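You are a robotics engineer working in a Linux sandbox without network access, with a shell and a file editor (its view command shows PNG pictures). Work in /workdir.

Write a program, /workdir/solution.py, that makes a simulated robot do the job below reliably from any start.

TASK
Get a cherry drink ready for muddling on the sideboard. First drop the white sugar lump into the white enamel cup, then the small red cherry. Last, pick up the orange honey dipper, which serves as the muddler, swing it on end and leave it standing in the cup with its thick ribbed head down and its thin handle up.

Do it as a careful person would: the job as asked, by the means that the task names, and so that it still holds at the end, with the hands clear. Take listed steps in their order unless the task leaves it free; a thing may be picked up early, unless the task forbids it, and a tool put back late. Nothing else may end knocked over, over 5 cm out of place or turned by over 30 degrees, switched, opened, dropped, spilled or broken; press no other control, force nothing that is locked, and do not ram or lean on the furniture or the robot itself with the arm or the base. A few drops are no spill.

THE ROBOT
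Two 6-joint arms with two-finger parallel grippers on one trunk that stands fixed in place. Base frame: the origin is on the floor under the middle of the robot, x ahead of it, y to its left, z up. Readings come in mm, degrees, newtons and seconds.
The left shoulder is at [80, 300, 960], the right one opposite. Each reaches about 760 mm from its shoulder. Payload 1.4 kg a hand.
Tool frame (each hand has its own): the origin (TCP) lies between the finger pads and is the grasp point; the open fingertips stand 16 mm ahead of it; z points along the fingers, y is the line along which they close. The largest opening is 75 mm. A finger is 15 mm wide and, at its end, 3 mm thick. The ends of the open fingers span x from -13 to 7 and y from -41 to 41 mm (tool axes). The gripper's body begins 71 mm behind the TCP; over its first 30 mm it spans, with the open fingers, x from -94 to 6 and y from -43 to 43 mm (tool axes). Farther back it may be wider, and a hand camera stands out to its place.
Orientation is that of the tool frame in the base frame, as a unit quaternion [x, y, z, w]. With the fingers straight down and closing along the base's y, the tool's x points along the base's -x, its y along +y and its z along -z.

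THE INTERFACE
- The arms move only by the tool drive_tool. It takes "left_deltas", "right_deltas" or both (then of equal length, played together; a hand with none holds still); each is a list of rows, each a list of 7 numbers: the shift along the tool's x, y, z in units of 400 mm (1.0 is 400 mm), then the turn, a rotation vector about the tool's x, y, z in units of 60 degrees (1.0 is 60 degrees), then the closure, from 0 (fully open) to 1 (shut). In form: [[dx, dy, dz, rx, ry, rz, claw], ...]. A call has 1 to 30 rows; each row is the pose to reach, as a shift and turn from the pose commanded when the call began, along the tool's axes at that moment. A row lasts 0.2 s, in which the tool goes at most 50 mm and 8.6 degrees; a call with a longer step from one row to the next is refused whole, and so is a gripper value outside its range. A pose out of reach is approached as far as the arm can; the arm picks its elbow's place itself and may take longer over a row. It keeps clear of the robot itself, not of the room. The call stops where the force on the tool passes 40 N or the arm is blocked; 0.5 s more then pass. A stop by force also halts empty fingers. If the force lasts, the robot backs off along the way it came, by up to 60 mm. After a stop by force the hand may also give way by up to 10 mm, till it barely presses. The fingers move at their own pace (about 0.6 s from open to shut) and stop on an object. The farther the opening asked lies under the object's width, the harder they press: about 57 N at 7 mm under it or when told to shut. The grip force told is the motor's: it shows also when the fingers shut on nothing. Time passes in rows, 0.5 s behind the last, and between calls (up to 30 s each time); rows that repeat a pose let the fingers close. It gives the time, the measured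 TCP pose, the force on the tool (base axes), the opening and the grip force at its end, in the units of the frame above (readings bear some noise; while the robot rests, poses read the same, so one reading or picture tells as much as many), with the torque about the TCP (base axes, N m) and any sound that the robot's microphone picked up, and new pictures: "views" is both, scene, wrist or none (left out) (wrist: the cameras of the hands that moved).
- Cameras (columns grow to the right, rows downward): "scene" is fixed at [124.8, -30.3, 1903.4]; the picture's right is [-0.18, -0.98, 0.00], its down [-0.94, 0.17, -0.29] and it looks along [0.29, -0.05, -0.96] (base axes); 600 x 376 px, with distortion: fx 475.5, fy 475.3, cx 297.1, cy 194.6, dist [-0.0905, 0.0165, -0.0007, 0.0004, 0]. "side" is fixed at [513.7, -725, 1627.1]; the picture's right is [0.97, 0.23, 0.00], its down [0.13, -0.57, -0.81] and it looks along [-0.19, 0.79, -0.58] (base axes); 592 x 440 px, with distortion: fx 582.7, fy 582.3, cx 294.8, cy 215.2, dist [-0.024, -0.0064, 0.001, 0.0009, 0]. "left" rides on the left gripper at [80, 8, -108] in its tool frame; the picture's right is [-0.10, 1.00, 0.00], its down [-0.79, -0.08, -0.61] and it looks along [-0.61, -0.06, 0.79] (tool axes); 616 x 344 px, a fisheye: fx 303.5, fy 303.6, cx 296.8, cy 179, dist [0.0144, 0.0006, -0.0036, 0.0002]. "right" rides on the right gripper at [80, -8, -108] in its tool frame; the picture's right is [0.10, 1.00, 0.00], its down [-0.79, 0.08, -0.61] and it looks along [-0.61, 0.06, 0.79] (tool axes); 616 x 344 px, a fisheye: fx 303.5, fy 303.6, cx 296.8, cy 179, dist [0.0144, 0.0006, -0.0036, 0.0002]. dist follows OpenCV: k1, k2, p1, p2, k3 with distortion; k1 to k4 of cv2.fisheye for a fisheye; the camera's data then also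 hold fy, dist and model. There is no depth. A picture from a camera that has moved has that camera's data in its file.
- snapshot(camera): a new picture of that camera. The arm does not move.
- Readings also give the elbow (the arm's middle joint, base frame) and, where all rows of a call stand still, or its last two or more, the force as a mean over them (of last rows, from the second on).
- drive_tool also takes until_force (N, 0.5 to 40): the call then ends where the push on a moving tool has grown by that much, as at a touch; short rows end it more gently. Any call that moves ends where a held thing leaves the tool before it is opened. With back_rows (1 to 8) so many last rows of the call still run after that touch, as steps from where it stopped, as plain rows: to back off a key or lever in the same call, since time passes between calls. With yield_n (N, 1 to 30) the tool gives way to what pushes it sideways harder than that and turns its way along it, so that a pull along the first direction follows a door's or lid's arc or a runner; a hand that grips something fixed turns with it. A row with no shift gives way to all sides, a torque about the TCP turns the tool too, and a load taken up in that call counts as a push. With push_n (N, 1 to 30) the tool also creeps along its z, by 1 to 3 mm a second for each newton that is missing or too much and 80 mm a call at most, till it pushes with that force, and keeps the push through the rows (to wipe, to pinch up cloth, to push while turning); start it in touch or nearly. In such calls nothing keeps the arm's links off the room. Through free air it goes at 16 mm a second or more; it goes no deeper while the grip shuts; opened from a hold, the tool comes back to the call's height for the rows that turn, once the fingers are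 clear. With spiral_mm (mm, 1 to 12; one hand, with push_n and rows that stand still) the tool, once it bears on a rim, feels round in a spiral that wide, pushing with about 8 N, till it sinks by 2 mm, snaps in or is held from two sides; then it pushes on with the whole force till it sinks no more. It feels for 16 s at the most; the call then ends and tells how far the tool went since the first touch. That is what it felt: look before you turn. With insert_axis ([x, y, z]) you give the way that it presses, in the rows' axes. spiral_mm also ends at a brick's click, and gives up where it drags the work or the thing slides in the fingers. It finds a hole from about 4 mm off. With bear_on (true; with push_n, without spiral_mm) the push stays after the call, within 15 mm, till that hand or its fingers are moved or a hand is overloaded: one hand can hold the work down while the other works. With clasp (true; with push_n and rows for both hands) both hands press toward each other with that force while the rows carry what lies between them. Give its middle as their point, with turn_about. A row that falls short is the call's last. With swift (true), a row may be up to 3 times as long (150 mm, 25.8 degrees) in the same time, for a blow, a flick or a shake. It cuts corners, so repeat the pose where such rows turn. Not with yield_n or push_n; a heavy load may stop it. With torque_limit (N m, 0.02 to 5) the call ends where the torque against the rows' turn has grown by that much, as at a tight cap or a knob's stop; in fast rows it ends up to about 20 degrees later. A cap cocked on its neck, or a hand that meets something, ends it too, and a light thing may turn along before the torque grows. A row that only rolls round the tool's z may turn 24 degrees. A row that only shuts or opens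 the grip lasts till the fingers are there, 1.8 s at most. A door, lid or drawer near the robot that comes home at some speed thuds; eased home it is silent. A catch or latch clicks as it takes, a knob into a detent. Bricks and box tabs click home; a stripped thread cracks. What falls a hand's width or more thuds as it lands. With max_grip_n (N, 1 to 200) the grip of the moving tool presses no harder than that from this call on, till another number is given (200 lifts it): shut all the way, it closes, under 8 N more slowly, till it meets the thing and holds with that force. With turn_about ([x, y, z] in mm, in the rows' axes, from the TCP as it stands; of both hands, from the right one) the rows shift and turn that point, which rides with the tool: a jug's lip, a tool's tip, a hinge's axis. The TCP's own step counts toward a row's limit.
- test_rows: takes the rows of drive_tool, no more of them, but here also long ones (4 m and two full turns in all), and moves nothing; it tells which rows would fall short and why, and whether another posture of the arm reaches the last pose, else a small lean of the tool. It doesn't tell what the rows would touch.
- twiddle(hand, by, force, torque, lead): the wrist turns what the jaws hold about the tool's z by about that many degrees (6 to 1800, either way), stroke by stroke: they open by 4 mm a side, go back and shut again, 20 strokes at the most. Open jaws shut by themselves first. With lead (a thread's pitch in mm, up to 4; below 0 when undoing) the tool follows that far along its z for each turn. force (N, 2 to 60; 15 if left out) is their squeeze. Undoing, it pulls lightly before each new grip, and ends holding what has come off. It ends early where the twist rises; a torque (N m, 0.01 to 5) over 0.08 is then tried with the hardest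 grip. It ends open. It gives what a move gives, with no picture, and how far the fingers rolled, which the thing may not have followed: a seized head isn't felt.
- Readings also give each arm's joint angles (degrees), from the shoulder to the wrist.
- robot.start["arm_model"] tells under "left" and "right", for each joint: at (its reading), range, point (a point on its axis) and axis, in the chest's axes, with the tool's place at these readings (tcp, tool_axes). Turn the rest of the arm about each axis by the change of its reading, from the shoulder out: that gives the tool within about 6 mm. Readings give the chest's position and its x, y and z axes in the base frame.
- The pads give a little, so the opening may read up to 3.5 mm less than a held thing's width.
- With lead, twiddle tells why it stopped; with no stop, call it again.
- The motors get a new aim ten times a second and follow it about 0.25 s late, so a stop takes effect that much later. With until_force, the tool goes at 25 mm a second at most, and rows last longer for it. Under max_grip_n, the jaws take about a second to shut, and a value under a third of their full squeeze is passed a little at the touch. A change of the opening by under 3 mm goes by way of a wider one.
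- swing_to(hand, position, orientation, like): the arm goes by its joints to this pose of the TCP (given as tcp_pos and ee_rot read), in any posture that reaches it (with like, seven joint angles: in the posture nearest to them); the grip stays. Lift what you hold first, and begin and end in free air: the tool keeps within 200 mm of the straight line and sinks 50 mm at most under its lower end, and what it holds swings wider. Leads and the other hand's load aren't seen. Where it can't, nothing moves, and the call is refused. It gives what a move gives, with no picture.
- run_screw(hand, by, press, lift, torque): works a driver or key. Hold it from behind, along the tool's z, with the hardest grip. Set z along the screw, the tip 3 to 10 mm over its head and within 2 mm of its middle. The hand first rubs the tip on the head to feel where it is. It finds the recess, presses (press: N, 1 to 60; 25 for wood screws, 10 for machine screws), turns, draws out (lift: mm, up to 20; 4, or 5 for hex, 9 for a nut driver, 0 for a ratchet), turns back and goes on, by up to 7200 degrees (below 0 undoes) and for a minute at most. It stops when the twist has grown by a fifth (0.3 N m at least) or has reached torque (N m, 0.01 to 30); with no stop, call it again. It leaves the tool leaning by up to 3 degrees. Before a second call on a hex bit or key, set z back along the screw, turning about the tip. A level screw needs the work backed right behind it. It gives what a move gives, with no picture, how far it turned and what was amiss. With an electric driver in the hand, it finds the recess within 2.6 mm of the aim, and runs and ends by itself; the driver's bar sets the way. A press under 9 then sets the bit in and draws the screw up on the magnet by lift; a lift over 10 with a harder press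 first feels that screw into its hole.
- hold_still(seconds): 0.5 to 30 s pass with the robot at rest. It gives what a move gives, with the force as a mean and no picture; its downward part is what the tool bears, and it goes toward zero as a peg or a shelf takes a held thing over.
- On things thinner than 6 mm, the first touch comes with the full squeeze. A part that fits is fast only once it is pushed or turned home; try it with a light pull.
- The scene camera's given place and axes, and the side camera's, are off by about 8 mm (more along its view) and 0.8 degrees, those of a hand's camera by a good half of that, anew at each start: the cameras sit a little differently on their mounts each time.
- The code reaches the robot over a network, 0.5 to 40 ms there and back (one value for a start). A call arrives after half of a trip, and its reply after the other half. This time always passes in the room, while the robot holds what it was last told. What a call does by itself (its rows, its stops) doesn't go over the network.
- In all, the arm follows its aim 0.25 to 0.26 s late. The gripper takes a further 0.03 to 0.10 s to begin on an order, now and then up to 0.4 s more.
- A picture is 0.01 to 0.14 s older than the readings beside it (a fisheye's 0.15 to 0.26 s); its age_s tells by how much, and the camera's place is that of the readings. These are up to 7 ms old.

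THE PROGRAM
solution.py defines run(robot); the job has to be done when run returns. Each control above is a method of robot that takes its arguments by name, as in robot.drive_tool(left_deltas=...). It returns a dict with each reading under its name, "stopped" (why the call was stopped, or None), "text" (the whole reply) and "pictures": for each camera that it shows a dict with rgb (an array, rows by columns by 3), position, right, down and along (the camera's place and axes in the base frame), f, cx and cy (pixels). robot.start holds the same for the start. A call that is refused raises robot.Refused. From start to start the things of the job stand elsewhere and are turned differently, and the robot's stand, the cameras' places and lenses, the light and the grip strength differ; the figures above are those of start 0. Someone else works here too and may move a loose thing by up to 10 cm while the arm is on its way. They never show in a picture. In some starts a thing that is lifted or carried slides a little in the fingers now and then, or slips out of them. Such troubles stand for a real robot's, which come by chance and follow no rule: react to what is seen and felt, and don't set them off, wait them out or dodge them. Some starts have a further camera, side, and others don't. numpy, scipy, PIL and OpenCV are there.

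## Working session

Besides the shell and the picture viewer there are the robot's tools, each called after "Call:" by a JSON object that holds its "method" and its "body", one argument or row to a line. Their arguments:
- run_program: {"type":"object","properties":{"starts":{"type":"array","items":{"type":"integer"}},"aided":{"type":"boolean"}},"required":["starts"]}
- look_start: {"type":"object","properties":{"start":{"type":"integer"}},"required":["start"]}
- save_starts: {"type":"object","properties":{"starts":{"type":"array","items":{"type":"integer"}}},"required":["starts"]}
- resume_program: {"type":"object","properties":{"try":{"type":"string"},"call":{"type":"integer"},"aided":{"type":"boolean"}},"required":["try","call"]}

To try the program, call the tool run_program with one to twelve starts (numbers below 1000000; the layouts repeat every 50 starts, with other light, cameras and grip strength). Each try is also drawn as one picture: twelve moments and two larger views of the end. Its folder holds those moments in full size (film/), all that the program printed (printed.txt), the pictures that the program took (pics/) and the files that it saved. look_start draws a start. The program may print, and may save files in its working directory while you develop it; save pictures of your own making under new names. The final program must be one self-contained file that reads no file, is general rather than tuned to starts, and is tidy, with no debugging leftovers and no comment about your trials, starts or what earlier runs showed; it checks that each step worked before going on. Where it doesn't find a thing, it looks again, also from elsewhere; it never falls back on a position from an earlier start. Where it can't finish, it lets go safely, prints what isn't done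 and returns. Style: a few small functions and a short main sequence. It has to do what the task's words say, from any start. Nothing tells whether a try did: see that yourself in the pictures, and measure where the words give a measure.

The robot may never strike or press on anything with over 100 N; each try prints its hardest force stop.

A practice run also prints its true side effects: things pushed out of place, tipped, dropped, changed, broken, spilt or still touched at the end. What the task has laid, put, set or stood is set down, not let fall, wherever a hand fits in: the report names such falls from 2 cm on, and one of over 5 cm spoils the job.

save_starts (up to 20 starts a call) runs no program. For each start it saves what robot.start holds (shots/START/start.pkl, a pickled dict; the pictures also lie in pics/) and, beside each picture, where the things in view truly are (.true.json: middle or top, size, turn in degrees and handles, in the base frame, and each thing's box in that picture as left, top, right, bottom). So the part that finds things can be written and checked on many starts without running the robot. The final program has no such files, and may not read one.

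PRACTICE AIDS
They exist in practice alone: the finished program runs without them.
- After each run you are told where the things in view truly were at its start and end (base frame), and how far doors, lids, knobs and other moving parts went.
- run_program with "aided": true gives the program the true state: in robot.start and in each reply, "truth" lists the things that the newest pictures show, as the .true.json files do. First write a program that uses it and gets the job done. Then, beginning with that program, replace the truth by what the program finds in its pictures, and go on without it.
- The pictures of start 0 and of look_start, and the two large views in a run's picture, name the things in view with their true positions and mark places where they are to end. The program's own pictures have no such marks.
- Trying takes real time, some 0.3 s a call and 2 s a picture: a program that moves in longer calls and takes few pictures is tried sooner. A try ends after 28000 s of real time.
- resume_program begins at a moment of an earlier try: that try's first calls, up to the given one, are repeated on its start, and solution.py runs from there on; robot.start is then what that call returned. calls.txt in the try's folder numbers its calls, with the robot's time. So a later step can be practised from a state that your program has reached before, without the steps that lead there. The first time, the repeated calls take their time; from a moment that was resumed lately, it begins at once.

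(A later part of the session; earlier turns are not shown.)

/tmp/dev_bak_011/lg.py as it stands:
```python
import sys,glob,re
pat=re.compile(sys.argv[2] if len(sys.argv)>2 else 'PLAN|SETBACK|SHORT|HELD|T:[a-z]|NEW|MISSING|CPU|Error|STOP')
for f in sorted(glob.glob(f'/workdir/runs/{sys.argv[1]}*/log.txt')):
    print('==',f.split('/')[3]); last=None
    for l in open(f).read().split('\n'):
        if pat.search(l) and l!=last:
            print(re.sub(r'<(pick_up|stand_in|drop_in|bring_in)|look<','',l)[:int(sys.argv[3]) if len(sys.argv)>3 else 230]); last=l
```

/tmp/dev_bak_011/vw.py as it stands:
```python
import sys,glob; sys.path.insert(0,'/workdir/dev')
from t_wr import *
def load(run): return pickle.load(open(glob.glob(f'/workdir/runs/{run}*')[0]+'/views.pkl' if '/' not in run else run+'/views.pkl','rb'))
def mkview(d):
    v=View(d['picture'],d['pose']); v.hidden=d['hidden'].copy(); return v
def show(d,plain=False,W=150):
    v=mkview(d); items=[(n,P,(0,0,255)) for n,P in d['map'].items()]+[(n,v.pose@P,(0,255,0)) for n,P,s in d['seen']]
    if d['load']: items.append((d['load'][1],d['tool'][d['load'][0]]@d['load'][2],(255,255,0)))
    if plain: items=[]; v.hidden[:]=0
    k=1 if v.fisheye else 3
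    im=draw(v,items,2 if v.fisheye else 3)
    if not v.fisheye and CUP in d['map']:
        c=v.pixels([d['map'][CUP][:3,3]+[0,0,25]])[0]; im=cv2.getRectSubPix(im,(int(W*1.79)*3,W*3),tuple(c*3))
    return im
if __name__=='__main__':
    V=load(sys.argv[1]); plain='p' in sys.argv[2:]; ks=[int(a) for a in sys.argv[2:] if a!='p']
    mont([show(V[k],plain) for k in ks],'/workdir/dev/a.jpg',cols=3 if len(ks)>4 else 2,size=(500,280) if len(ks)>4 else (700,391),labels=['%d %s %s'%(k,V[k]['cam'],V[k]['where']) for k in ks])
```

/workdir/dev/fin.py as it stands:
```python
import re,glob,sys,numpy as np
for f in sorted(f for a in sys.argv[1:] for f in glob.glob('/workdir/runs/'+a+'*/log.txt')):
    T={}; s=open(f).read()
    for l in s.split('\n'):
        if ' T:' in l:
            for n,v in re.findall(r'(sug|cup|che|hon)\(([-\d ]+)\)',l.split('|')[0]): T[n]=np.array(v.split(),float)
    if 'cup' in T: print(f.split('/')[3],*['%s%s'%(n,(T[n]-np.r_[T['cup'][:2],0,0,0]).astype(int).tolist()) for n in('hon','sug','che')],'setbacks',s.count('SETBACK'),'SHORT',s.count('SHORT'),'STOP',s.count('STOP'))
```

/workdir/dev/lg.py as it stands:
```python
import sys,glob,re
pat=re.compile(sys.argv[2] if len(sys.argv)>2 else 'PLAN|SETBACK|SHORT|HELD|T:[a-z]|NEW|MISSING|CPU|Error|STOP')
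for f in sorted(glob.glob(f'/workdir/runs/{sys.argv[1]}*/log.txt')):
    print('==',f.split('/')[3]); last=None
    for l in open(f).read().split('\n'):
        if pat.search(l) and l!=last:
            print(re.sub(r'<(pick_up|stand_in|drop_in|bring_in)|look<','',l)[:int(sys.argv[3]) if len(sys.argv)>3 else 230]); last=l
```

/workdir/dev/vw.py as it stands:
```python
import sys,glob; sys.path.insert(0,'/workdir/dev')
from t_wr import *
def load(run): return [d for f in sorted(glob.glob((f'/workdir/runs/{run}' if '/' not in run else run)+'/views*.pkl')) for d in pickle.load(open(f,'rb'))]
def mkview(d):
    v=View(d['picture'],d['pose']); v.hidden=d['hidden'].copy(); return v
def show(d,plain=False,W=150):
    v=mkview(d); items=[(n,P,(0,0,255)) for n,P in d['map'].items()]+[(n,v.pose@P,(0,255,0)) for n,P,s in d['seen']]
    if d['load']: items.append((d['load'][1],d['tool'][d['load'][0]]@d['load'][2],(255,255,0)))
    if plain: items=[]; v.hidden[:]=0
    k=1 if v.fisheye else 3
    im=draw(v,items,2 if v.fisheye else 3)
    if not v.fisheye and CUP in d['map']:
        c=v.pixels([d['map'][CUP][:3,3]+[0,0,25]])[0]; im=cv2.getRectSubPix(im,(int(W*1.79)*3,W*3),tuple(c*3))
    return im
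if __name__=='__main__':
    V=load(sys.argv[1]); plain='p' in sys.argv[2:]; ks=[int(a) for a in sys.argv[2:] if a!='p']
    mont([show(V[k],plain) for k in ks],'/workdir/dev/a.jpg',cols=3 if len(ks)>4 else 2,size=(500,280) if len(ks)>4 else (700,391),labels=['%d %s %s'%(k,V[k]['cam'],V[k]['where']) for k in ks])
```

Call:
{"method": "run_program", "body": {
  "starts": [105,116,117,118,119,120,121,122,123,124,125,126],
  "aided": true
}}

```text
start 105: the program ran to its end; ended at 262 s after 252 calls; force stops 0; side effects: none; picture: runs/031_start105/film.png
truly, at the start (base frame, mm): sugar lump middle [455.0, 146.0, 896.0], turned -40.0 degrees; enamel cup middle [636.0, 47.0, 925.0], turned -37.0 degrees; cherry middle [488.0, 237.0, 900.0], turned -175.0 degrees; honey dipper middle [501.0, 23.0, 906.0], turned 130.0 degrees; boiled potato middle [486.0, -340.0, 913.0], turned 72.0 degrees; boiled potato dish middle [546.0, -340.0, 902.0], turned -90.0 degrees; boiled potato middle [546.0, -340.0, 913.0], turned 99.0 degrees; right sideboard drawer middle [538.0, -320.0, 774.0], slid to 0.0 (shut 0.0, open 256.0); left sideboard drawer middle [538.0, 220.0, 774.0], slid to 0.0 (shut 0.0, open 256.0); boiled potato middle [606.0, -340.0, 913.0], turned 81.0 degrees; ricer saucer middle [563.0, -490.0, 910.0], turned -90.0 degrees; potato ricer middle [579.0, -490.0, 983.0], turned -90.0 degrees
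truly, at the end (base frame, mm): sugar lump middle [635.0, 57.0, 900.0], turned -118.0 degrees; enamel cup middle [636.0, 47.0, 925.0], turned -37.0 degrees; cherry middle [628.0, 30.0, 902.0], turned 173.0 degrees; honey dipper middle [637.0, 57.0, 956.0], turned 15.0 degrees; boiled potato middle [486.0, -340.0, 913.0], turned 72.0 degrees; boiled potato middle [546.0, -340.0, 913.0], turned 99.0 degrees; boiled potato dish middle [546.0, -340.0, 902.0], turned -90.0 degrees; boiled potato middle [606.0, -340.0, 913.0], turned 81.0 degrees; left sideboard drawer middle [538.0, 220.0, 774.0], slid to 0.0 (shut 0.0, open 256.0); right sideboard drawer middle [538.0, -320.0, 774.0], slid to 0.0 (shut 0.0, open 256.0); ricer saucer middle [563.0, -490.0, 910.0], turned -90.0 degrees; potato ricer middle [579.0, -490.0, 983.0], turned -90.0 degrees
truly, parts that move: right sideboard drawer slides from 0 (shut) to 256 (open) mm: 0 at the start, 0 to 0 on the way, 0 at the end; left sideboard drawer slides from 0 (shut) to 256 (open) mm: 0 at the start, 0 to 0 on the way, 0 at the end; bay leaf drawer slides from 0 (shut) to 98 (open) mm: 0 at the start, 0 to 0 on the way, 0 at the end; potato ricer lever turns from 0 (shut) to 98 (open) degrees: 98 at the start, 98 to 98 on the way, 98 at the end; vanilla drawer slides from 0 (shut) to 98 (open) mm: 0 at the start, 0 to 0 on the way, 0 at the end; star anise drawer slides from 0 (shut) to 98 (open) mm: 0 at the start, 0 to 0 on the way, 0 at the end; nutmeg drawer slides from 0 (shut) to 98 (open) mm: 0 at the start, 0 to 0 on the way, 0 at the end; cinnamon drawer slides from 0 (shut) to 98 (open) mm: 0 at the start, 0 to 0 on the way, 0 at the end
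Trying again: the honey dipper is not where it was.

start 116: the program ran to its end; ended at 340 s after 311 calls; force stops 0; side effects: none; picture: runs/031_start116/film.png
truly, at the start (base frame, mm): sugar lump middle [461.0, 152.0, 896.0], turned -125.0 degrees; enamel cup middle [454.0, -18.0, 925.0], turned -79.0 degrees; cherry middle [531.0, 34.0, 900.0], turned 99.0 degrees; honey dipper middle [663.0, -151.0, 906.0], turned 82.0 degrees; boiled potato middle [486.0, -390.0, 913.0], turned 72.0 degrees; boiled potato dish middle [546.0, -390.0, 902.0], turned -90.0 degrees; boiled potato middle [546.0, -390.0, 913.0], turned 99.0 degrees; right sideboard drawer middle [538.0, -370.0, 774.0], slid to 0.0 (shut 0.0, open 256.0); left sideboard drawer middle [538.0, 170.0, 774.0], slid to 0.0 (shut 0.0, open 256.0); boiled potato middle [606.0, -390.0, 913.0], turned 81.0 degrees; ricer saucer middle [563.0, -540.0, 910.0], turned -90.0 degrees; potato ricer middle [579.0, -540.0, 983.0], turned -90.0 degrees
truly, at the end (base frame, mm): sugar lump middle [461.0, -18.0, 900.0], turned -131.0 degrees; enamel cup middle [457.0, -17.0, 925.0], turned -79.0 degrees; cherry middle [446.0, -35.0, 905.0], turned -104.0 degrees; honey dipper middle [462.0, -10.0, 956.0], turned 59.0 degrees; boiled potato middle [486.0, -390.0, 913.0], turned 72.0 degrees; boiled potato middle [546.0, -390.0, 913.0], turned 99.0 degrees; boiled potato dish middle [546.0, -390.0, 902.0], turned -90.0 degrees; left sideboard drawer middle [538.0, 170.0, 774.0], slid to 0.0 (shut 0.0, open 256.0); boiled potato middle [606.0, -390.0, 913.0], turned 81.0 degrees; right sideboard drawer middle [538.0, -370.0, 774.0], slid to 0.0 (shut 0.0, open 256.0)
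truly, parts that move: right sideboard drawer slides from 0 (shut) to 256 (open) mm: 0 at the start, 0 to 0 on the way, 0 at the end; left sideboard drawer slides from 0 (shut) to 256 (open) mm: 0 at the start, 0 to 0 on the way, 0 at the end; bay leaf drawer slides from 0 (shut) to 98 (open) mm: 0 at the start, 0 to 0 on the way, 0 at the end; potato ricer lever turns from 0 (shut) to 98 (open) degrees: 98 at the start, 98 to 98 on the way, 98 at the end; star anise drawer slides from 0 (shut) to 98 (open) mm: 0 at the start, 0 to 0 on the way, 0 at the end; vanilla drawer slides from 0 (shut) to 98 (open) mm: 0 at the start, 0 to 0 on the way, 0 at the end; nutmeg drawer slides from 0 (shut) to 98 (open) mm: 0 at the start, 0 to 0 on the way, 0 at the end; cinnamon drawer slides from 0 (shut) to 98 (open) mm: 0 at the start, 0 to 0 on the way, 0 at the end
Trying again: the honey dipper has slipped out.
Trying again: the fingers missed the honey dipper.
Trying again: the honey dipper is not where it was.
Trying again: the honey dipper is not where it was.
Trying again: the honey dipper is not where it was.
Trying again: the honey dipper is not where it was.

start 117: the program ran to its end; ended at 195 s after 195 calls; force stops 0; side effects: none; picture: runs/031_start117/film.png
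truly, at the start (base frame, mm): sugar lump middle [381.0, 52.0, 896.0], turned -98.0 degrees; enamel cup middle [639.0, -50.0, 925.0], turned 59.0 degrees; cherry middle [487.0, 173.0, 900.0], turned 139.0 degrees; honey dipper middle [390.0, -219.0, 906.0], turned 133.0 degrees; boiled potato middle [436.0, -340.0, 913.0], turned 72.0 degrees; boiled potato dish middle [496.0, -340.0, 902.0], turned -90.0 degrees; boiled potato middle [496.0, -340.0, 913.0], turned 99.0 degrees; right sideboard drawer middle [488.0, -320.0, 774.0], slid to 0.0 (shut 0.0, open 256.0); left sideboard drawer middle [488.0, 220.0, 774.0], slid to 0.0 (shut 0.0, open 256.0); boiled potato middle [556.0, -340.0, 913.0], turned 81.0 degrees; ricer saucer middle [513.0, -490.0, 910.0], turned -90.0 degrees; potato ricer middle [529.0, -490.0, 983.0], turned -90.0 degrees
truly, at the end (base frame, mm): sugar lump middle [626.0, -54.0, 900.0], turned -125.0 degrees; enamel cup middle [636.0, -53.0, 925.0], turned 59.0 degrees; cherry middle [642.0, -37.0, 902.0], turned 155.0 degrees; honey dipper middle [641.0, -67.0, 956.0], turned -35.0 degrees; boiled potato middle [436.0, -340.0, 913.0], turned 72.0 degrees; boiled potato middle [496.0, -340.0, 913.0], turned 99.0 degrees; boiled potato dish middle [496.0, -340.0, 902.0], turned -90.0 degrees; boiled potato middle [556.0, -340.0, 913.0], turned 81.0 degrees; left sideboard drawer middle [488.0, 220.0, 774.0], slid to 0.0 (shut 0.0, open 256.0); right sideboard drawer middle [488.0, -320.0, 774.0], slid to 0.0 (shut 0.0, open 256.0); ricer saucer middle [513.0, -490.0, 910.0], turned -90.0 degrees; potato ricer middle [529.0, -490.0, 983.0], turned -90.0 degrees; potato ricer lever middle [621.0, -490.0, 1211.0], turned to 98.0 degrees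 (shut 0.0, open 98.0)
truly, parts that move: right sideboard drawer slides from 0 (shut) to 256 (open) mm: 0 at the start, 0 to 0 on the way, 0 at the end; left sideboard drawer slides from 0 (shut) to 256 (open) mm: 0 at the start, 0 to 0 on the way, 0 at the end; potato ricer lever turns from 0 (shut) to 98 (open) degrees: 98 at the start, 98 to 98 on the way, 98 at the end; bay leaf drawer slides from 0 (shut) to 98 (open) mm: 0 at the start, 0 to 0 on the way, 0 at the end; nutmeg drawer slides from 0 (shut) to 98 (open) mm: 0 at the start, 0 to 0 on the way, 0 at the end; vanilla drawer slides from 0 (shut) to 98 (open) mm: 0 at the start, 0 to 0 on the way, 0 at the end; star anise drawer slides from 0 (shut) to 98 (open) mm: 0 at the start, 0 to 0 on the way, 0 at the end; cinnamon drawer slides from 0 (shut) to 98 (open) mm: 0 at the start, 0 to 0 on the way, 0 at the end

start 118: the program ran to its end; ended at 269 s after 266 calls; force stops 0; side effects: none; picture: runs/031_start118/film.png
truly, at the start (base frame, mm): sugar lump middle [465.0, 85.0, 896.0], turned -175.0 degrees; enamel cup middle [617.0, 145.0, 925.0], turned 173.0 degrees; cherry middle [665.0, 221.0, 900.0], turned -153.0 degrees; honey dipper middle [674.0, -127.0, 906.0], turned 94.0 degrees; boiled potato middle [486.0, -290.0, 913.0], turned 72.0 degrees; boiled potato dish middle [546.0, -290.0, 902.0], turned -90.0 degrees; boiled potato middle [546.0, -290.0, 913.0], turned 99.0 degrees; right sideboard drawer middle [538.0, -270.0, 774.0], slid to 0.0 (shut 0.0, open 256.0); left sideboard drawer middle [538.0, 270.0, 774.0], slid to 0.0 (shut 0.0, open 256.0); ricer saucer middle [563.0, -440.0, 910.0], turned -90.0 degrees; boiled potato middle [606.0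, -290.0, 913.0], turned 81.0 degrees; potato ricer middle [579.0, -440.0, 983.0], turned -90.0 degrees
truly, at the end (base frame, mm): sugar lump middle [609.0, 126.0, 908.0], turned -45.0 degrees; enamel cup middle [625.0, 142.0, 925.0], turned 170.0 degrees; cherry middle [623.0, 149.0, 902.0], turned -124.0 degrees; honey dipper middle [639.0, 147.0, 964.0], turned 51.0 degrees; boiled potato middle [486.0, -290.0, 913.0], turned 72.0 degrees; boiled potato middle [546.0, -290.0, 913.0], turned 99.0 degrees; boiled potato dish middle [546.0, -290.0, 902.0], turned -90.0 degrees; boiled potato middle [606.0, -290.0, 913.0], turned 81.0 degrees; left sideboard drawer middle [538.0, 270.0, 774.0], slid to 0.0 (shut 0.0, open 256.0); ricer saucer middle [563.0, -440.0, 910.0], turned -90.0 degrees; right sideboard drawer middle [538.0, -270.0, 774.0], slid to 0.0 (shut 0.0, open 256.0); potato ricer middle [579.0, -440.0, 983.0], turned -90.0 degrees
truly, parts that move: right sideboard drawer slides from 0 (shut) to 256 (open) mm: 0 at the start, 0 to 0 on the way, 0 at the end; left sideboard drawer slides from 0 (shut) to 256 (open) mm: 0 at the start, 0 to 0 on the way, 0 at the end; potato ricer lever turns from 0 (shut) to 98 (open) degrees: 98 at the start, 98 to 98 on the way, 98 at the end; bay leaf drawer slides from 0 (shut) to 98 (open) mm: 0 at the start, 0 to 0 on the way, 0 at the end; nutmeg drawer slides from 0 (shut) to 98 (open) mm: 0 at the start, 0 to 0 on the way, 0 at the end; vanilla drawer slides from 0 (shut) to 98 (open) mm: 0 at the start, 0 to 0 on the way, 0 at the end; star anise drawer slides from 0 (shut) to 98 (open) mm: 0 at the start, 0 to 0 on the way, 0 at the end; cinnamon drawer slides from 0 (shut) to 98 (open) mm: 0 at the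 start, 0 to 0 on the way, 0 at the end
Trying again: the honey dipper is not where it was.

start 119: the program ran to its end; ended at 246 s after 256 calls; force stops 0; side effects: none; picture: runs/031_start119/film.png
truly, at the start (base frame, mm): sugar lump middle [650.0, 123.0, 896.0], turned -167.0 degrees; enamel cup middle [672.0, -12.0, 925.0], turned 141.0 degrees; cherry middle [528.0, 119.0, 900.0], turned -69.0 degrees; honey dipper middle [507.0, -61.0, 906.0], turned 180.0 degrees; boiled potato middle [486.0, -340.0, 913.0], turned 72.0 degrees; boiled potato dish middle [546.0, -340.0, 902.0], turned -90.0 degrees; boiled potato middle [546.0, -340.0, 913.0], turned 99.0 degrees; right sideboard drawer middle [538.0, -320.0, 774.0], slid to 0.0 (shut 0.0, open 256.0); left sideboard drawer middle [538.0, 220.0, 774.0], slid to 0.0 (shut 0.0, open 256.0); boiled potato middle [606.0, -340.0, 913.0], turned 81.0 degrees; ricer saucer middle [563.0, -490.0, 910.0], turned -90.0 degrees; potato ricer middle [579.0, -490.0, 983.0], turned -90.0 degrees
truly, at the end (base frame, mm): sugar lump middle [678.0, -25.0, 900.0], turned 26.0 degrees; enamel cup middle [669.0, -14.0, 925.0], turned 141.0 degrees; cherry middle [679.0, 2.0, 903.0], turned -35.0 degrees; honey dipper middle [654.0, -23.0, 955.0], turned -157.0 degrees; boiled potato middle [486.0, -340.0, 913.0], turned 72.0 degrees; boiled potato middle [546.0, -340.0, 913.0], turned 99.0 degrees; boiled potato dish middle [546.0, -340.0, 902.0], turned -90.0 degrees; boiled potato middle [606.0, -340.0, 913.0], turned 81.0 degrees; left sideboard drawer middle [538.0, 220.0, 774.0], slid to 0.0 (shut 0.0, open 256.0); right sideboard drawer middle [538.0, -320.0, 774.0], slid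 to 0.0 (shut 0.0, open 256.0); ricer saucer middle [563.0, -490.0, 910.0], turned -90.0 degrees; potato ricer middle [579.0, -490.0, 983.0], turned -90.0 degrees
truly, parts that move: right sideboard drawer slides from 0 (shut) to 256 (open) mm: 0 at the start, 0 to 0 on the way, 0 at the end; left sideboard drawer slides from 0 (shut) to 256 (open) mm: 0 at the start, 0 to 0 on the way, 0 at the end; bay leaf drawer slides from 0 (shut) to 98 (open) mm: 0 at the start, 0 to 0 on the way, 0 at the end; potato ricer lever turns from 0 (shut) to 98 (open) degrees: 98 at the start, 98 to 98 on the way, 98 at the end; vanilla drawer slides from 0 (shut) to 98 (open) mm: 0 at the start, 0 to 0 on the way, 0 at the end; star anise drawer slides from 0 (shut) to 98 (open) mm: 0 at the start, 0 to 0 on the way, 0 at the end; nutmeg drawer slides from 0 (shut) to 98 (open) mm: 0 at the start, 0 to 0 on the way, 0 at the end; cinnamon drawer slides from 0 (shut) to 98 (open) mm: 0 at the start, 0 to 0 on the way, 0 at the end
Trying again: the cup is not where it was.

start 120: the program ran to its end; ended at 339 s after 351 calls; force stops 0; side effects: none; picture: runs/031_start120/film.png
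truly, at the start (base frame, mm): sugar lump middle [586.0, 74.0, 896.0], turned -142.0 degrees; enamel cup middle [439.0, -33.0, 925.0], turned -138.0 degrees; cherry middle [526.0, 200.0, 900.0], turned -177.0 degrees; honey dipper middle [542.0, -195.0, 906.0], turned 42.0 degrees; boiled potato middle [486.0, -390.0, 913.0], turned 72.0 degrees; boiled potato dish middle [546.0, -390.0, 902.0], turned -90.0 degrees; boiled potato middle [546.0, -390.0, 913.0], turned 99.0 degrees; right sideboard drawer middle [538.0, -370.0, 774.0], slid to 0.0 (shut 0.0, open 256.0); left sideboard drawer middle [538.0, 170.0, 774.0], slid to 0.0 (shut 0.0, open 256.0); boiled potato middle [606.0, -390.0, 913.0], turned 81.0 degrees; ricer saucer middle [563.0, -540.0, 910.0], turned -90.0 degrees; potato ricer middle [579.0, -540.0, 983.0], turned -90.0 degrees
truly, at the end (base frame, mm): sugar lump middle [461.0, -24.0, 900.0], turned -129.0 degrees; enamel cup middle [451.0, -26.0, 925.0], turned -138.0 degrees; cherry middle [436.0, -36.0, 904.0], turned 105.0 degrees; honey dipper middle [466.0, -26.0, 959.0], turned -2.0 degrees; boiled potato middle [486.0, -390.0, 913.0], turned 72.0 degrees; boiled potato middle [546.0, -390.0, 913.0], turned 99.0 degrees; boiled potato dish middle [546.0, -390.0, 902.0], turned -90.0 degrees; left sideboard drawer middle [538.0, 170.0, 774.0], slid to 0.0 (shut 0.0, open 256.0); boiled potato middle [606.0, -390.0, 913.0], turned 81.0 degrees; right sideboard drawer middle [538.0, -370.0, 774.0], slid to 0.0 (shut 0.0, open 256.0)
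truly, parts that move: right sideboard drawer slides from 0 (shut) to 256 (open) mm: 0 at the start, 0 to 0 on the way, 0 at the end; left sideboard drawer slides from 0 (shut) to 256 (open) mm: 0 at the start, 0 to 0 on the way, 0 at the end; bay leaf drawer slides from 0 (shut) to 98 (open) mm: 0 at the start, 0 to 0 on the way, 0 at the end; potato ricer lever turns from 0 (shut) to 98 (open) degrees: 98 at the start, 98 to 98 on the way, 98 at the end; star anise drawer slides from 0 (shut) to 98 (open) mm: 0 at the start, 0 to 0 on the way, 0 at the end; vanilla drawer slides from 0 (shut) to 98 (open) mm: 0 at the start, 0 to 0 on the way, 0 at the end; nutmeg drawer slides from 0 (shut) to 98 (open) mm: 0 at the start, 0 to 0 on the way, 0 at the end; cinnamon drawer slides from 0 (shut) to 98 (open) mm: 0 at the start, 0 to 0 on the way, 0 at the end

start 121: the program ran to its end; ended at 250 s after 245 calls; force stops 0; side effects: none; picture: runs/031_start121/film.png
truly, at the start (base frame, mm): sugar lump middle [630.0, 8.0, 896.0], turned 35.0 degrees; enamel cup middle [464.0, -36.0, 925.0], turned -160.0 degrees; cherry middle [645.0, 227.0, 900.0], turned 63.0 degrees; honey dipper middle [491.0, -249.0, 906.0], turned -72.0 degrees; boiled potato middle [486.0, -390.0, 913.0], turned 72.0 degrees; boiled potato dish middle [546.0, -390.0, 902.0], turned -90.0 degrees; boiled potato middle [546.0, -390.0, 913.0], turned 99.0 degrees; right sideboard drawer middle [538.0, -370.0, 774.0], slid to 0.0 (shut 0.0, open 256.0); left sideboard drawer middle [538.0, 170.0, 774.0], slid to 0.0 (shut 0.0, open 256.0); boiled potato middle [606.0, -390.0, 913.0], turned 81.0 degrees; ricer saucer middle [563.0, -540.0, 910.0], turned -90.0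 degrees; potato ricer middle [579.0, -540.0, 983.0], turned -90.0 degrees
truly, at the end (base frame, mm): sugar lump middle [450.0, -26.0, 900.0], turned 47.0 degrees; enamel cup middle [461.0, -35.0, 925.0], turned -161.0 degrees; cherry middle [478.0, -40.0, 904.0], turned -129.0 degrees; honey dipper middle [449.0, -35.0, 957.0], turned 150.0 degrees; boiled potato middle [486.0, -390.0, 913.0], turned 72.0 degrees; boiled potato middle [546.0, -390.0, 913.0], turned 99.0 degrees; boiled potato dish middle [546.0, -390.0, 902.0], turned -90.0 degrees; left sideboard drawer middle [538.0, 170.0, 774.0], slid to 0.0 (shut 0.0, open 256.0); boiled potato middle [606.0, -390.0, 913.0], turned 81.0 degrees; right sideboard drawer middle [538.0, -370.0, 774.0], slid to 0.0 (shut 0.0, open 256.0)
truly, parts that move: right sideboard drawer slides from 0 (shut) to 256 (open) mm: 0 at the start, 0 to 0 on the way, 0 at the end; left sideboard drawer slides from 0 (shut) to 256 (open) mm: 0 at the start, 0 to 0 on the way, 0 at the end; bay leaf drawer slides from 0 (shut) to 98 (open) mm: 0 at the start, 0 to 0 on the way, 0 at the end; potato ricer lever turns from 0 (shut) to 98 (open) degrees: 98 at the start, 98 to 98 on the way, 98 at the end; star anise drawer slides from 0 (shut) to 98 (open) mm: 0 at the start, 0 to 0 on the way, 0 at the end; vanilla drawer slides from 0 (shut) to 98 (open) mm: 0 at the start, 0 to 0 on the way, 0 at the end; cinnamon drawer slides from 0 (shut) to 98 (open) mm: 0 at the start, 0 to 0 on the way, 0 at the end; nutmeg drawer slides from 0 (shut) to 98 (open) mm: 0 at the start, 0 to 0 on the way, 0 at the end

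start 122: the program ran to its end; ended at 195 s after 193 calls; force stops 0; side effects: none; picture: runs/031_start122/film.png
truly, at the start (base frame, mm): sugar lump middle [481.0, 165.0, 896.0], turned -155.0 degrees; enamel cup middle [408.0, -72.0, 925.0], turned -132.0 degrees; cherry middle [660.0, 193.0, 900.0], turned 9.0 degrees; honey dipper middle [606.0, -180.0, 906.0], turned 93.0 degrees; boiled potato middle [436.0, -340.0, 913.0], turned 72.0 degrees; boiled potato dish middle [496.0, -340.0, 902.0], turned -90.0 degrees; boiled potato middle [496.0, -340.0, 913.0], turned 99.0 degrees; right sideboard drawer middle [488.0, -320.0, 774.0], slid to 0.0 (shut 0.0, open 256.0); left sideboard drawer middle [488.0, 220.0, 774.0], slid to 0.0 (shut 0.0, open 256.0); boiled potato middle [556.0, -340.0, 913.0], turned 81.0 degrees; ricer saucer middle [513.0, -490.0, 910.0], turned -90.0 degrees; potato ricer middle [529.0, -490.0, 983.0], turned -90.0 degrees
truly, at the end (base frame, mm): sugar lump middle [419.0, -76.0, 900.0], turned 176.0 degrees; enamel cup middle [413.0, -67.0, 925.0], turned -132.0 degrees; cherry middle [396.0, -72.0, 904.0], turned 28.0 degrees; honey dipper middle [423.0, -57.0, 956.0], turned 87.0 degrees; boiled potato middle [436.0, -340.0, 913.0], turned 72.0 degrees; boiled potato middle [496.0, -340.0, 913.0], turned 99.0 degrees; boiled potato dish middle [496.0, -340.0, 902.0], turned -90.0 degrees; boiled potato middle [556.0, -340.0, 913.0], turned 81.0 degrees; left sideboard drawer middle [488.0, 220.0, 774.0], slid to 0.0 (shut 0.0, open 256.0); right sideboard drawer middle [488.0, -320.0, 774.0], slid to 0.0 (shut 0.0, open 256.0); ricer saucer middle [513.0, -490.0, 910.0], turned -90.0 degrees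; potato ricer middle [529.0, -490.0, 983.0], turned -90.0 degrees
truly, parts that move: right sideboard drawer slides from 0 (shut) to 256 (open) mm: 0 at the start, 0 to 0 on the way, 0 at the end; left sideboard drawer slides from 0 (shut) to 256 (open) mm: 0 at the start, 0 to 0 on the way, 0 at the end; potato ricer lever turns from 0 (shut) to 98 (open) degrees: 98 at the start, 98 to 98 on the way, 98 at the end; bay leaf drawer slides from 0 (shut) to 98 (open) mm: 0 at the start, 0 to 0 on the way, 0 at the end; nutmeg drawer slides from 0 (shut) to 98 (open) mm: 0 at the start, 0 to 0 on the way, 0 at the end; vanilla drawer slides from 0 (shut) to 98 (open) mm: 0 at the start, 0 to 0 on the way, 0 at the end; star anise drawer slides from 0 (shut) to 98 (open) mm: 0 at the start, 0 to 0 on the way, 0 at the end; cinnamon drawer slides from 0 (shut) to 98 (open) mm: 0 at the start, 0 to 0 on the way, 0 at the end

start 123: the program ran to its end; ended at 192 s after 198 calls; force stops 0; side effects: none; picture: runs/031_start123/film.png
truly, at the start (base frame, mm): sugar lump middle [495.0, 92.0, 896.0], turned 46.0 degrees; enamel cup middle [444.0, -67.0, 925.0], turned 5.0 degrees; cherry middle [605.0, 204.0, 900.0], turned 42.0 degrees; honey dipper middle [348.0, -168.0, 906.0], turned 92.0 degrees; boiled potato middle [386.0, -340.0, 913.0], turned 72.0 degrees; ricer saucer middle [463.0, -490.0, 910.0], turned -90.0 degrees; boiled potato middle [446.0, -340.0, 913.0], turned 99.0 degrees; potato ricer middle [479.0, -490.0, 983.0], turned -90.0 degrees; boiled potato dish middle [446.0, -340.0, 902.0], turned -90.0 degrees; left sideboard drawer middle [438.0, 220.0, 774.0], slid to 0.0 (shut 0.0, open 256.0); boiled potato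 middle [506.0, -340.0, 913.0], turned 81.0 degrees; right sideboard drawer middle [438.0, -320.0, 774.0], slid to 0.0 (shut 0.0, open 256.0); potato ricer lever middle [571.0, -490.0, 1211.0], turned to 98.0 degrees (shut 0.0, open 98.0)
truly, at the end (base frame, mm): sugar lump middle [467.0, -61.0, 900.0], turned 65.0 degrees; enamel cup middle [454.0, -60.0, 925.0], turned 1.0 degrees; cherry middle [435.0, -61.0, 904.0], turned 117.0 degrees; honey dipper middle [463.0, -58.0, 956.0], turned 133.0 degrees; boiled potato middle [386.0, -340.0, 913.0], turned 72.0 degrees; boiled potato middle [446.0, -340.0, 913.0], turned 99.0 degrees; boiled potato dish middle [446.0, -340.0, 902.0], turned -90.0 degrees; boiled potato middle [506.0, -340.0, 913.0], turned 81.0 degrees; left sideboard drawer middle [438.0, 220.0, 774.0], slid to 0.0 (shut 0.0, open 256.0); right sideboard drawer middle [438.0, -320.0, 774.0], slid to 0.0 (shut 0.0, open 256.0); ricer saucer middle [463.0, -490.0, 910.0], turned -90.0 degrees; potato ricer middle [479.0, -490.0, 983.0], turned -90.0 degrees; potato ricer lever middle [571.0, -490.0, 1211.0], turned to 98.0 degrees (shut 0.0, open 98.0)
truly, parts that move: left sideboard drawer slides from 0 (shut) to 256 (open) mm: 0 at the start, 0 to 0 on the way, 0 at the end; right sideboard drawer slides from 0 (shut) to 256 (open) mm: 0 at the start, 0 to 0 on the way, 0 at the end; potato ricer lever turns from 0 (shut) to 98 (open) degrees: 98 at the start, 98 to 98 on the way, 98 at the end; bay leaf drawer slides from 0 (shut) to 98 (open) mm: 0 at the start, 0 to 0 on the way, 0 at the end; nutmeg drawer slides from 0 (shut) to 98 (open) mm: 0 at the start, 0 to 0 on the way, 0 at the end; dried chilli drawer slides from 0 (shut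) to 98 (open) mm: 0 at the start, 0 to 0 on the way, 0 at the end; vanilla drawer slides from 0 (shut) to 98 (open) mm: 0 at the start, 0 to 0 on the way, 0 at the end; star anise drawer slides from 0 (shut) to 98 (open) mm: 0 at the start, 0 to 0 on the way, 0 at the end
Trying again: the sugar lump is not where it was.

start 124: the program ran to its end; ended at 296 s after 293 calls; force stops 0; side effects: none; picture: runs/031_start124/film.png
truly, at the start (base frame, mm): sugar lump middle [561.0, -11.0, 896.0], turned 56.0 degrees; enamel cup middle [394.0, -125.0, 925.0], turned 59.0 degrees; cherry middle [526.0, 189.0, 900.0], turned 167.0 degrees; honey dipper middle [617.0, -99.0, 906.0], turned 37.0 degrees; boiled potato middle [436.0, -440.0, 913.0], turned 72.0 degrees; boiled potato dish middle [496.0, -440.0, 902.0], turned -90.0 degrees; boiled potato middle [496.0, -440.0, 913.0], turned 99.0 degrees; right sideboard drawer middle [488.0, -420.0, 774.0], slid to 0.0 (shut 0.0, open 256.0); left sideboard drawer middle [488.0, 120.0, 774.0], slid to 0.0 (shut 0.0, open 256.0); boiled potato middle [556.0, -440.0, 913.0], turned 81.0 degrees; ricer saucer middle [513.0, -590.0, 910.0], turned -90.0 degrees; potato ricer middle [529.0, -590.0, 983.0], turned -90.0 degrees
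truly, at the end (base frame, mm): sugar lump middle [399.0, -142.0, 900.0], turned 16.0 degrees; enamel cup middle [397.0, -130.0, 925.0], turned 61.0 degrees; cherry middle [383.0, -119.0, 904.0], turned -9.0 degrees; honey dipper middle [403.0, -140.0, 956.0], turned 20.0 degrees; boiled potato middle [436.0, -440.0, 913.0], turned 72.0 degrees; boiled potato middle [496.0, -440.0, 913.0], turned 99.0 degrees; boiled potato dish middle [496.0, -440.0, 902.0], turned -90.0 degrees; boiled potato middle [556.0, -440.0, 913.0], turned 81.0 degrees; left sideboard drawer middle [488.0, 120.0, 774.0], slid to 0.0 (shut 0.0, open 256.0); right sideboard drawer middle [488.0, -420.0, 774.0], slid to 0.0 (shut 0.0, open 256.0)
truly, parts that move: right sideboard drawer slides from 0 (shut) to 256 (open) mm: 0 at the start, 0 to 0 on the way, 0 at the end; left sideboard drawer slides from 0 (shut) to 256 (open) mm: 0 at the start, 0 to 0 on the way, 0 at the end; bay leaf drawer slides from 0 (shut) to 98 (open) mm: 0 at the start, 0 to 0 on the way, 0 at the end; star anise drawer slides from 0 (shut) to 98 (open) mm: 0 at the start, 0 to 0 on the way, 0 at the end; cinnamon drawer slides from 0 (shut) to 98 (open) mm: 0 at the start, 0 to 0 on the way, 0 at the end; potato ricer lever turns from 0 (shut) to 98 (open) degrees: 98 at the start, 98 to 98 on the way, 98 at the end; vanilla drawer slides from 0 (shut) to 98 (open) mm: 0 at the start, 0 to 0 on the way, 0 at the end; nutmeg drawer slides from 0 (shut) to 98 (open) mm: 0 at the start, 0 to 0 on the way, 0 at the end
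Trying again: the honey dipper is not where it was.

start 125: the program ran to its end; ended at 238 s after 238 calls; force stops 0; side effects: none; picture: runs/031_start125/film.png
truly, at the start (base frame, mm): sugar lump middle [517.0, 255.0, 896.0], turned -105.0 degrees; enamel cup middle [547.0, 51.0, 925.0], turned -89.0 degrees; cherry middle [683.0, 73.0, 900.0], turned -27.0 degrees; honey dipper middle [647.0, -154.0, 906.0], turned 77.0 degrees; boiled potato middle [486.0, -340.0, 913.0], turned 72.0 degrees; boiled potato dish middle [546.0, -340.0, 902.0], turned -90.0 degrees; boiled potato middle [546.0, -340.0, 913.0], turned 99.0 degrees; right sideboard drawer middle [538.0, -320.0, 774.0], slid to 0.0 (shut 0.0, open 256.0); left sideboard drawer middle [538.0, 220.0, 774.0], slid to 0.0 (shut 0.0, open 256.0); boiled potato middle [606.0, -340.0, 913.0], turned 81.0 degrees; ricer saucer middle [563.0, -490.0, 910.0], turned -90.0 degrees; potato ricer middle [579.0, -490.0, 983.0], turned -90.0 degrees
truly, at the end (base frame, mm): sugar lump middle [573.0, 60.0, 907.0], turned -97.0 degrees; enamel cup middle [559.0, 60.0, 925.0], turned -91.0 degrees; cherry middle [545.0, 50.0, 904.0], turned -171.0 degrees; honey dipper middle [567.0, 66.0, 971.0], turned 166.0 degrees; boiled potato middle [486.0, -340.0, 913.0], turned 72.0 degrees; boiled potato middle [546.0, -340.0, 913.0], turned 99.0 degrees; boiled potato dish middle [546.0, -340.0, 902.0], turned -90.0 degrees; boiled potato middle [606.0, -340.0, 913.0], turned 81.0 degrees; left sideboard drawer middle [538.0, 220.0, 774.0], slid to 0.0 (shut 0.0, open 256.0); right sideboard drawer middle [538.0, -320.0, 774.0], slid to 0.0 (shut 0.0, open 256.0); ricer saucer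 middle [563.0, -490.0, 910.0], turned -90.0 degrees; potato ricer middle [579.0, -490.0, 983.0], turned -90.0 degrees
truly, parts that move: right sideboard drawer slides from 0 (shut) to 256 (open) mm: 0 at the start, 0 to 0 on the way, 0 at the end; left sideboard drawer slides from 0 (shut) to 256 (open) mm: 0 at the start, 0 to 0 on the way, 0 at the end; bay leaf drawer slides from 0 (shut) to 98 (open) mm: 0 at the start, 0 to 0 on the way, 0 at the end; potato ricer lever turns from 0 (shut) to 98 (open) degrees: 98 at the start, 98 to 98 on the way, 98 at the end; vanilla drawer slides from 0 (shut) to 98 (open) mm: 0 at the start, 0 to 0 on the way, 0 at the end; star anise drawer slides from 0 (shut) to 98 (open) mm: 0 at the start, 0 to 0 on the way, 0 at the end; nutmeg drawer slides from 0 (shut) to 98 (open) mm: 0 at the start, 0 to 0 on the way, 0 at the end; cinnamon drawer slides from 0 (shut) to 98 (open) mm: 0 at the start, 0 to 0 on the way, 0 at the end

start 126: the program ran to its end; ended at 232 s after 234 calls; force stops 0; side effects: none; picture: runs/031_start126/film.png
truly, at the start (base frame, mm): sugar lump middle [699.0, 122.0, 896.0], turned -164.0 degrees; enamel cup middle [484.0, 72.0, 925.0], turned -18.0 degrees; cherry middle [503.0, 233.0, 900.0], turned -95.0 degrees; honey dipper middle [649.0, -197.0, 906.0], turned 126.0 degrees; boiled potato middle [536.0, -340.0, 913.0], turned 72.0 degrees; boiled potato dish middle [596.0, -340.0, 902.0], turned -90.0 degrees; boiled potato middle [596.0, -340.0, 913.0], turned 99.0 degrees; right sideboard drawer middle [588.0, -320.0, 774.0], slid to 0.0 (shut 0.0, open 256.0); left sideboard drawer middle [588.0, 220.0, 774.0], slid to 0.0 (shut 0.0, open 256.0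); boiled potato middle [656.0, -340.0, 913.0], turned 81.0 degrees; ricer saucer middle [613.0, -490.0, 910.0], turned -90.0 degrees; potato ricer middle [629.0, -490.0, 983.0], turned -90.0 degrees
truly, at the end (base frame, mm): sugar lump middle [489.0, 84.0, 900.0], turned 94.0 degrees; enamel cup middle [491.0, 81.0, 925.0], turned -17.0 degrees; cherry middle [487.0, 62.0, 904.0], turned 153.0 degrees; honey dipper middle [489.0, 88.0, 956.0], turned 73.0 degrees; boiled potato middle [536.0, -340.0, 913.0], turned 72.0 degrees; boiled potato middle [596.0, -340.0, 913.0], turned 99.0 degrees; boiled potato dish middle [596.0, -340.0, 902.0], turned -90.0 degrees; left sideboard drawer middle [588.0, 220.0, 774.0], slid to 0.0 (shut 0.0, open 256.0); boiled potato middle [656.0, -340.0, 913.0], turned 81.0 degrees
truly, parts that move: right sideboard drawer slides from 0 (shut) to 256 (open) mm: 0 at the start, 0 to 0 on the way, 0 at the end; left sideboard drawer slides from 0 (shut) to 256 (open) mm: 0 at the start, 0 to 0 on the way, 0 at the end; potato ricer lever turns from 0 (shut) to 98 (open) degrees: 98 at the start, 98 to 98 on the way, 98 at the end; nutmeg drawer slides from 0 (shut) to 98 (open) mm: 0 at the start, 0 to 0 on the way, 0 at the end; bay leaf drawer slides from 0 (shut) to 98 (open) mm: 0 at the start, 0 to 0 on the way, 0 at the end; cinnamon drawer slides from 0 (shut) to 98 (open) mm: 0 at the start, 0 to 0 on the way, 0 at the end; star anise drawer slides from 0 (shut) to 98 (open) mm: 0 at the start, 0 to 0 on the way, 0 at the end; vanilla drawer slides from 0 (shut) to 98 (open) mm: 0 at the start, 0 to 0 on the way, 0 at the end
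Trying again: the sugar lump is not where it was.
Trying again: the sugar lump has slipped out.
```

```bash
cd /workdir && python3 dev/fin.py 031; python3 dev/lg.py 031_start116 'PLAN|SETBACK|T:[a-z]|NEW|set_opening' 200 | sed -n '/PLAN honey/,$p' | head -60; grep -c "PLAN honey" runs/031*/log.txt | tr '\n' ' '
```

```text
031_start105 hon[1, 10, 956, 90, 906] sug[-1, 10, 900, 180, 894] che[-8, -17, 902, 134, 884] setbacks 1 SHORT 0 STOP 0
031_start116 hon[5, 7, 956, 90, 906] sug[4, -1, 900, 0, 894] che[-11, -18, 905, 103, 890] setbacks 6 SHORT 1 STOP 0
031_start117 hon[5, -14, 956, 80, 902] sug[-10, -1, 900, 0, 894] che[6, 16, 902, 134, 884] setbacks 0 SHORT 2 STOP 0
031_start118 hon[14, 5, 964, 77, 910] sug[-16, -16, 908, 97, 894] che[-2, 7, 902, 134, 884] setbacks 1 SHORT 2 STOP 0
031_start119 hon[-15, -9, 955, 91, 903] sug[9, -11, 900, 180, 894] che[10, 16, 903, 146, 887] setbacks 1 SHORT 3 STOP 0
031_start120 hon[15, 0, 959, 74, 906] sug[10, 2, 900, 0, 894] che[-15, -10, 904, 19, 889] setbacks 0 SHORT 2 STOP 0
031_start121 hon[-12, 0, 957, 92, 906] sug[-11, 9, 900, 0, 894] che[17, -5, 904, 32, 888] setbacks 0 SHORT 5 STOP 0
031_start122 hon[10, 10, 956, 87, 904] sug[6, -9, 900, 0, 894] che[-17, -5, 904, 19, 889] setbacks 0 SHORT 1 STOP 0
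031_start123 hon[9, 2, 956, 90, 906] sug[13, -1, 900, 0, 894] che[-19, -1, 904, 124, 887] setbacks 1 SHORT 0 STOP 0
031_start124 hon[6, -10, 956, 90, 906] sug[2, -12, 900, 0, 894] che[-14, 11, 904, 25, 888] setbacks 1 SHORT 0 STOP 0
031_start125 hon[8, 6, 971, 91, 920] sug[14, 0, 907, 90, 894] che[-14, -10, 904, 124, 887] setbacks 0 SHORT 4 STOP 0
031_start126 hon[-2, 7, 956, 90, 906] sug[-2, 3, 900, 0, 894] che[-4, -19, 904, 81, 887] setbacks 2 SHORT 2 STOP 0
PLAN honey dipper right relay 0 52 cost 10.7 tilt 44 bank 0 (16 48 43 47 17 18)
PLAN honey dipper right relay 0 52 cost 10.7 tilt 44 bank 0 (16 50 41 48 17 18)
#161 t156 set_opening<take_hold r n1 at (644 -167 921) err (0.5 0.2 0.5 0.1 -0.1 0.0) lead (1 -1 1) el41 low 15.1 F (4 1 1) w 53.1 38.7 {'max_grip_n': 40} 
#167 view44 scene carry_to_place<set_down T:hon(558 -188 1007 0 991)
#177 t171 set_opening<let_go<set_down r n1 at (577 -210 921) err (0.0 -0.3 -0.0 -0.0 0.0 -0.0) lead (0 0 -2) el76 low 14.8 F (-1 -0 -0) w 74.9 0.1  
#183 view47 scene search T:hon(596 -191 906 0 890)
PLAN honey dipper right direct 61 9.4 cost 2.1 tilt -12 bank -30 (27 53 37 68 25 -63)
#205 t198 set_opening<take_hold r n1 at (593 -149 914) err (0.4 0.2 0.3 0.1 -0.1 -0.0) lead (1 1 -5) el35 low 4.9 F (-8 -3 0) w 12.3 51.3 {'max_grip_n': 70} 
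SETBACK the honey dipper has slipped out
#208 t204 set_opening<recover r n1 at (581 -154 1043) err (-0.3 0.8 -0.7 0.0 -0.0 0.0) lead (-2 -1 7) el21 low 134.0 F (5 3 2) w 14.9 0.0  
#211 view55 scene search T:hon(614 -113 904 90 890)
#215 view57 right search T: side(-0.6 -0.8) | Scup e0.3 s1.00 | Shon e-1.0 s0.92 NEW(613 -130) | Lcup e0.3 s1.00 | Lhon e2.7 s0.80 | Rcup e2.9 s0.99 | Rhon e2.1 s0.65
PLAN honey dipper right direct 61 9.4 cost 6.3 tilt -12 bank -40 (35 63 23 65 32 -60)
#231 t228 set_opening<take_hold r n1 at (604 -66 914) err (1.1 0.7 -0.7 -0.0 0.1 -0.1) lead (0 -1 -5) el23 low 9.8 F (-7 -3 -0) w 0.0 39.0 {'max_grip_n': 70} 
SETBACK the fingers missed the honey dipper
#232 t228 set_opening<recover r n1 at (603 -65 914) err (-0.1 0.3 -0.0 0.0 -0.0 0.0) lead (0 -1 -5) el23 low 5.0 F (-4 -4 0) w 14.9 0.0  
PLAN honey dipper left direct 61 9.4 cost 6.7 tilt 44 bank 25 (-30 62 24 50 26 58)
#239 view63 scene take_hold T:hon(617 -116 904 90 890)
#241 view64 left take_hold T: side(-0.5 -0.9) | Scup e0.3 s1.00 | Lcup e2.9 s0.87 | Lhon e27.6 s0.58 NEW(616 -85)
SETBACK the honey dipper is not where it was
PLAN honey dipper left direct 61 9.4 cost 5.3 tilt -28 bank -35 (-24 49 54 34 12 -111)
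#246 view66 left take_hold T: | Scup e0.3 s0.84 | Shon e46.4 s1.00 NEW(612 -132) | Lcup e3.4 s1.00
SETBACK the honey dipper is not where it was
PLAN honey dipper left direct 61 9.4 cost 4.8 tilt -24 bank -35 (-26 65 23 53 14 -104)
SETBACK the honey dipper is not where it was
PLAN honey dipper right direct 61 9.4 cost 2.0 tilt -12 bank 25 (5 39 62 52 -6 102)
SETBACK the honey dipper is not where it was
PLAN honey dipper left direct 61 9.4 cost 7.8 tilt -24 bank -35 (-27 65 22 53 14 -104)
#278 t306 set_opening<take_hold l n1 at (616 -69 915) err (-0.2 -0.5 -0.3 0.0 -0.0 0.0) lead (-0 -1 -6) el22 low 6.6 F (-7 4 -0) w 12.2 51.0 {'max_grip_n': 70} 
#282 view76 scene check_cup<sight_cup T:hon(444 71 1037 105 984)
#284 view77 left check_cup<sight_cup T:hon(443 71 1037 105 984)
#291 view79 left check_cup T:hon(455 -19 1030 92 979)
#298 t329 set_opening<let_go l n1 at (452 6 993) err (0.3 0.4 -0.1 -0.0 0.0 0.0) lead (0 1 -4) el103 low 56.6 F (-0 -0 0) w 49.3 0.1  
#303 view81 scene search<is_in_cup T:sug(461 -18 900 0 894) cup(457 -17 925 0 890) che(446 -35 905 103 890) hon(462 -10 956 90 906)
runs/031_start105/log.txt:6 runs/031_start116/log.txt:16 runs/031_start117/log.txt:2 runs/031_start118/log.txt:6 runs/031_start119/log.txt:4 runs/031_start120/log.txt:8 runs/031_start121/log.txt:4 runs/031_start122/log.txt:2 runs/031_start123/log.txt:2 runs/031_start124/log.txt:8 runs/031_start125/log.txt:4 runs/031_start126/log.txt:2 
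```

```bash
cd /workdir && python3 dev/lg.py 031_start116 'view(5[89]|6[0-9]|7[0-5])|SETBACK|MISS' 150 | tail -28; python3 dev/vw.py 031_start116 53 54 61 62 64 66 67 68 70
```

```text
== 031_start116
   MISSING {'sugar lump'}
   MISSING {'cherry'}
SETBACK the honey dipper has slipped out
#218 view58 scene take_hold T:
#220 view59 right take_hold T: | Shon e0.8 s0.83 | Rcup e2.0 s0.88 | Rhon e5.1 s0.81
#223 view60 right take_hold T: | Rhon e1.1 s0.86
#226 view61 right take_hold T: | Rhon e0.7 s0.78
#229 view62 right take_hold T: | Rhon e0.9 s0.80
SETBACK the fingers missed the honey dipper
#239 view63 scene take_hold T:hon(617 -116 904 90 890)
#241 view64 left take_hold T: side(-0.5 -0.9) | Scup e0.3 s1.00 | Lcup e2.9 s0.87 | Lhon e27.6 s0.58 NEW(616 -85)
SETBACK the honey dipper is not where it was
#244 view65 scene take_hold T:
#246 view66 left take_hold T: | Scup e0.3 s0.84 | Shon e46.4 s1.00 NEW(612 -132) | Lcup e3.4 s1.00
SETBACK the honey dipper is not where it was
#251 view67 scene take_hold T:
#253 view68 left take_hold T: side(-0.5 -0.9) | Scup e0.5 s1.00 | Shon e0.2 s1.03 | Lcup e2.8 s0.98 | Lhon e5.3 s0.69
SETBACK the honey dipper is not where it was
#258 view69 scene take_hold T:
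#260 view70 right take_hold T: side(-0.6 -0.8) | Scup e0.5 s1.00 | Shon e1.6 s0.97
SETBACK the honey dipper is not where it was
#265 view71 scene take_hold T:
#267 view72 left take_hold T: side(-0.5 -0.9) | Scup e0.4 s1.00 | Shon e1.6 s1.00 | Lcup e0.9 s1.00 | Lhon e1.4 s0.63
#270 view73 left take_hold T: | Lcup e0.4 s0.87 | Lhon e2.9 s0.89
#273 view74 left take_hold T: | Lhon e0.4 s0.86
#276 view75 left take_hold T: | Lhon e1.7 s0.86
   MISSING {'honey dipper'}
```

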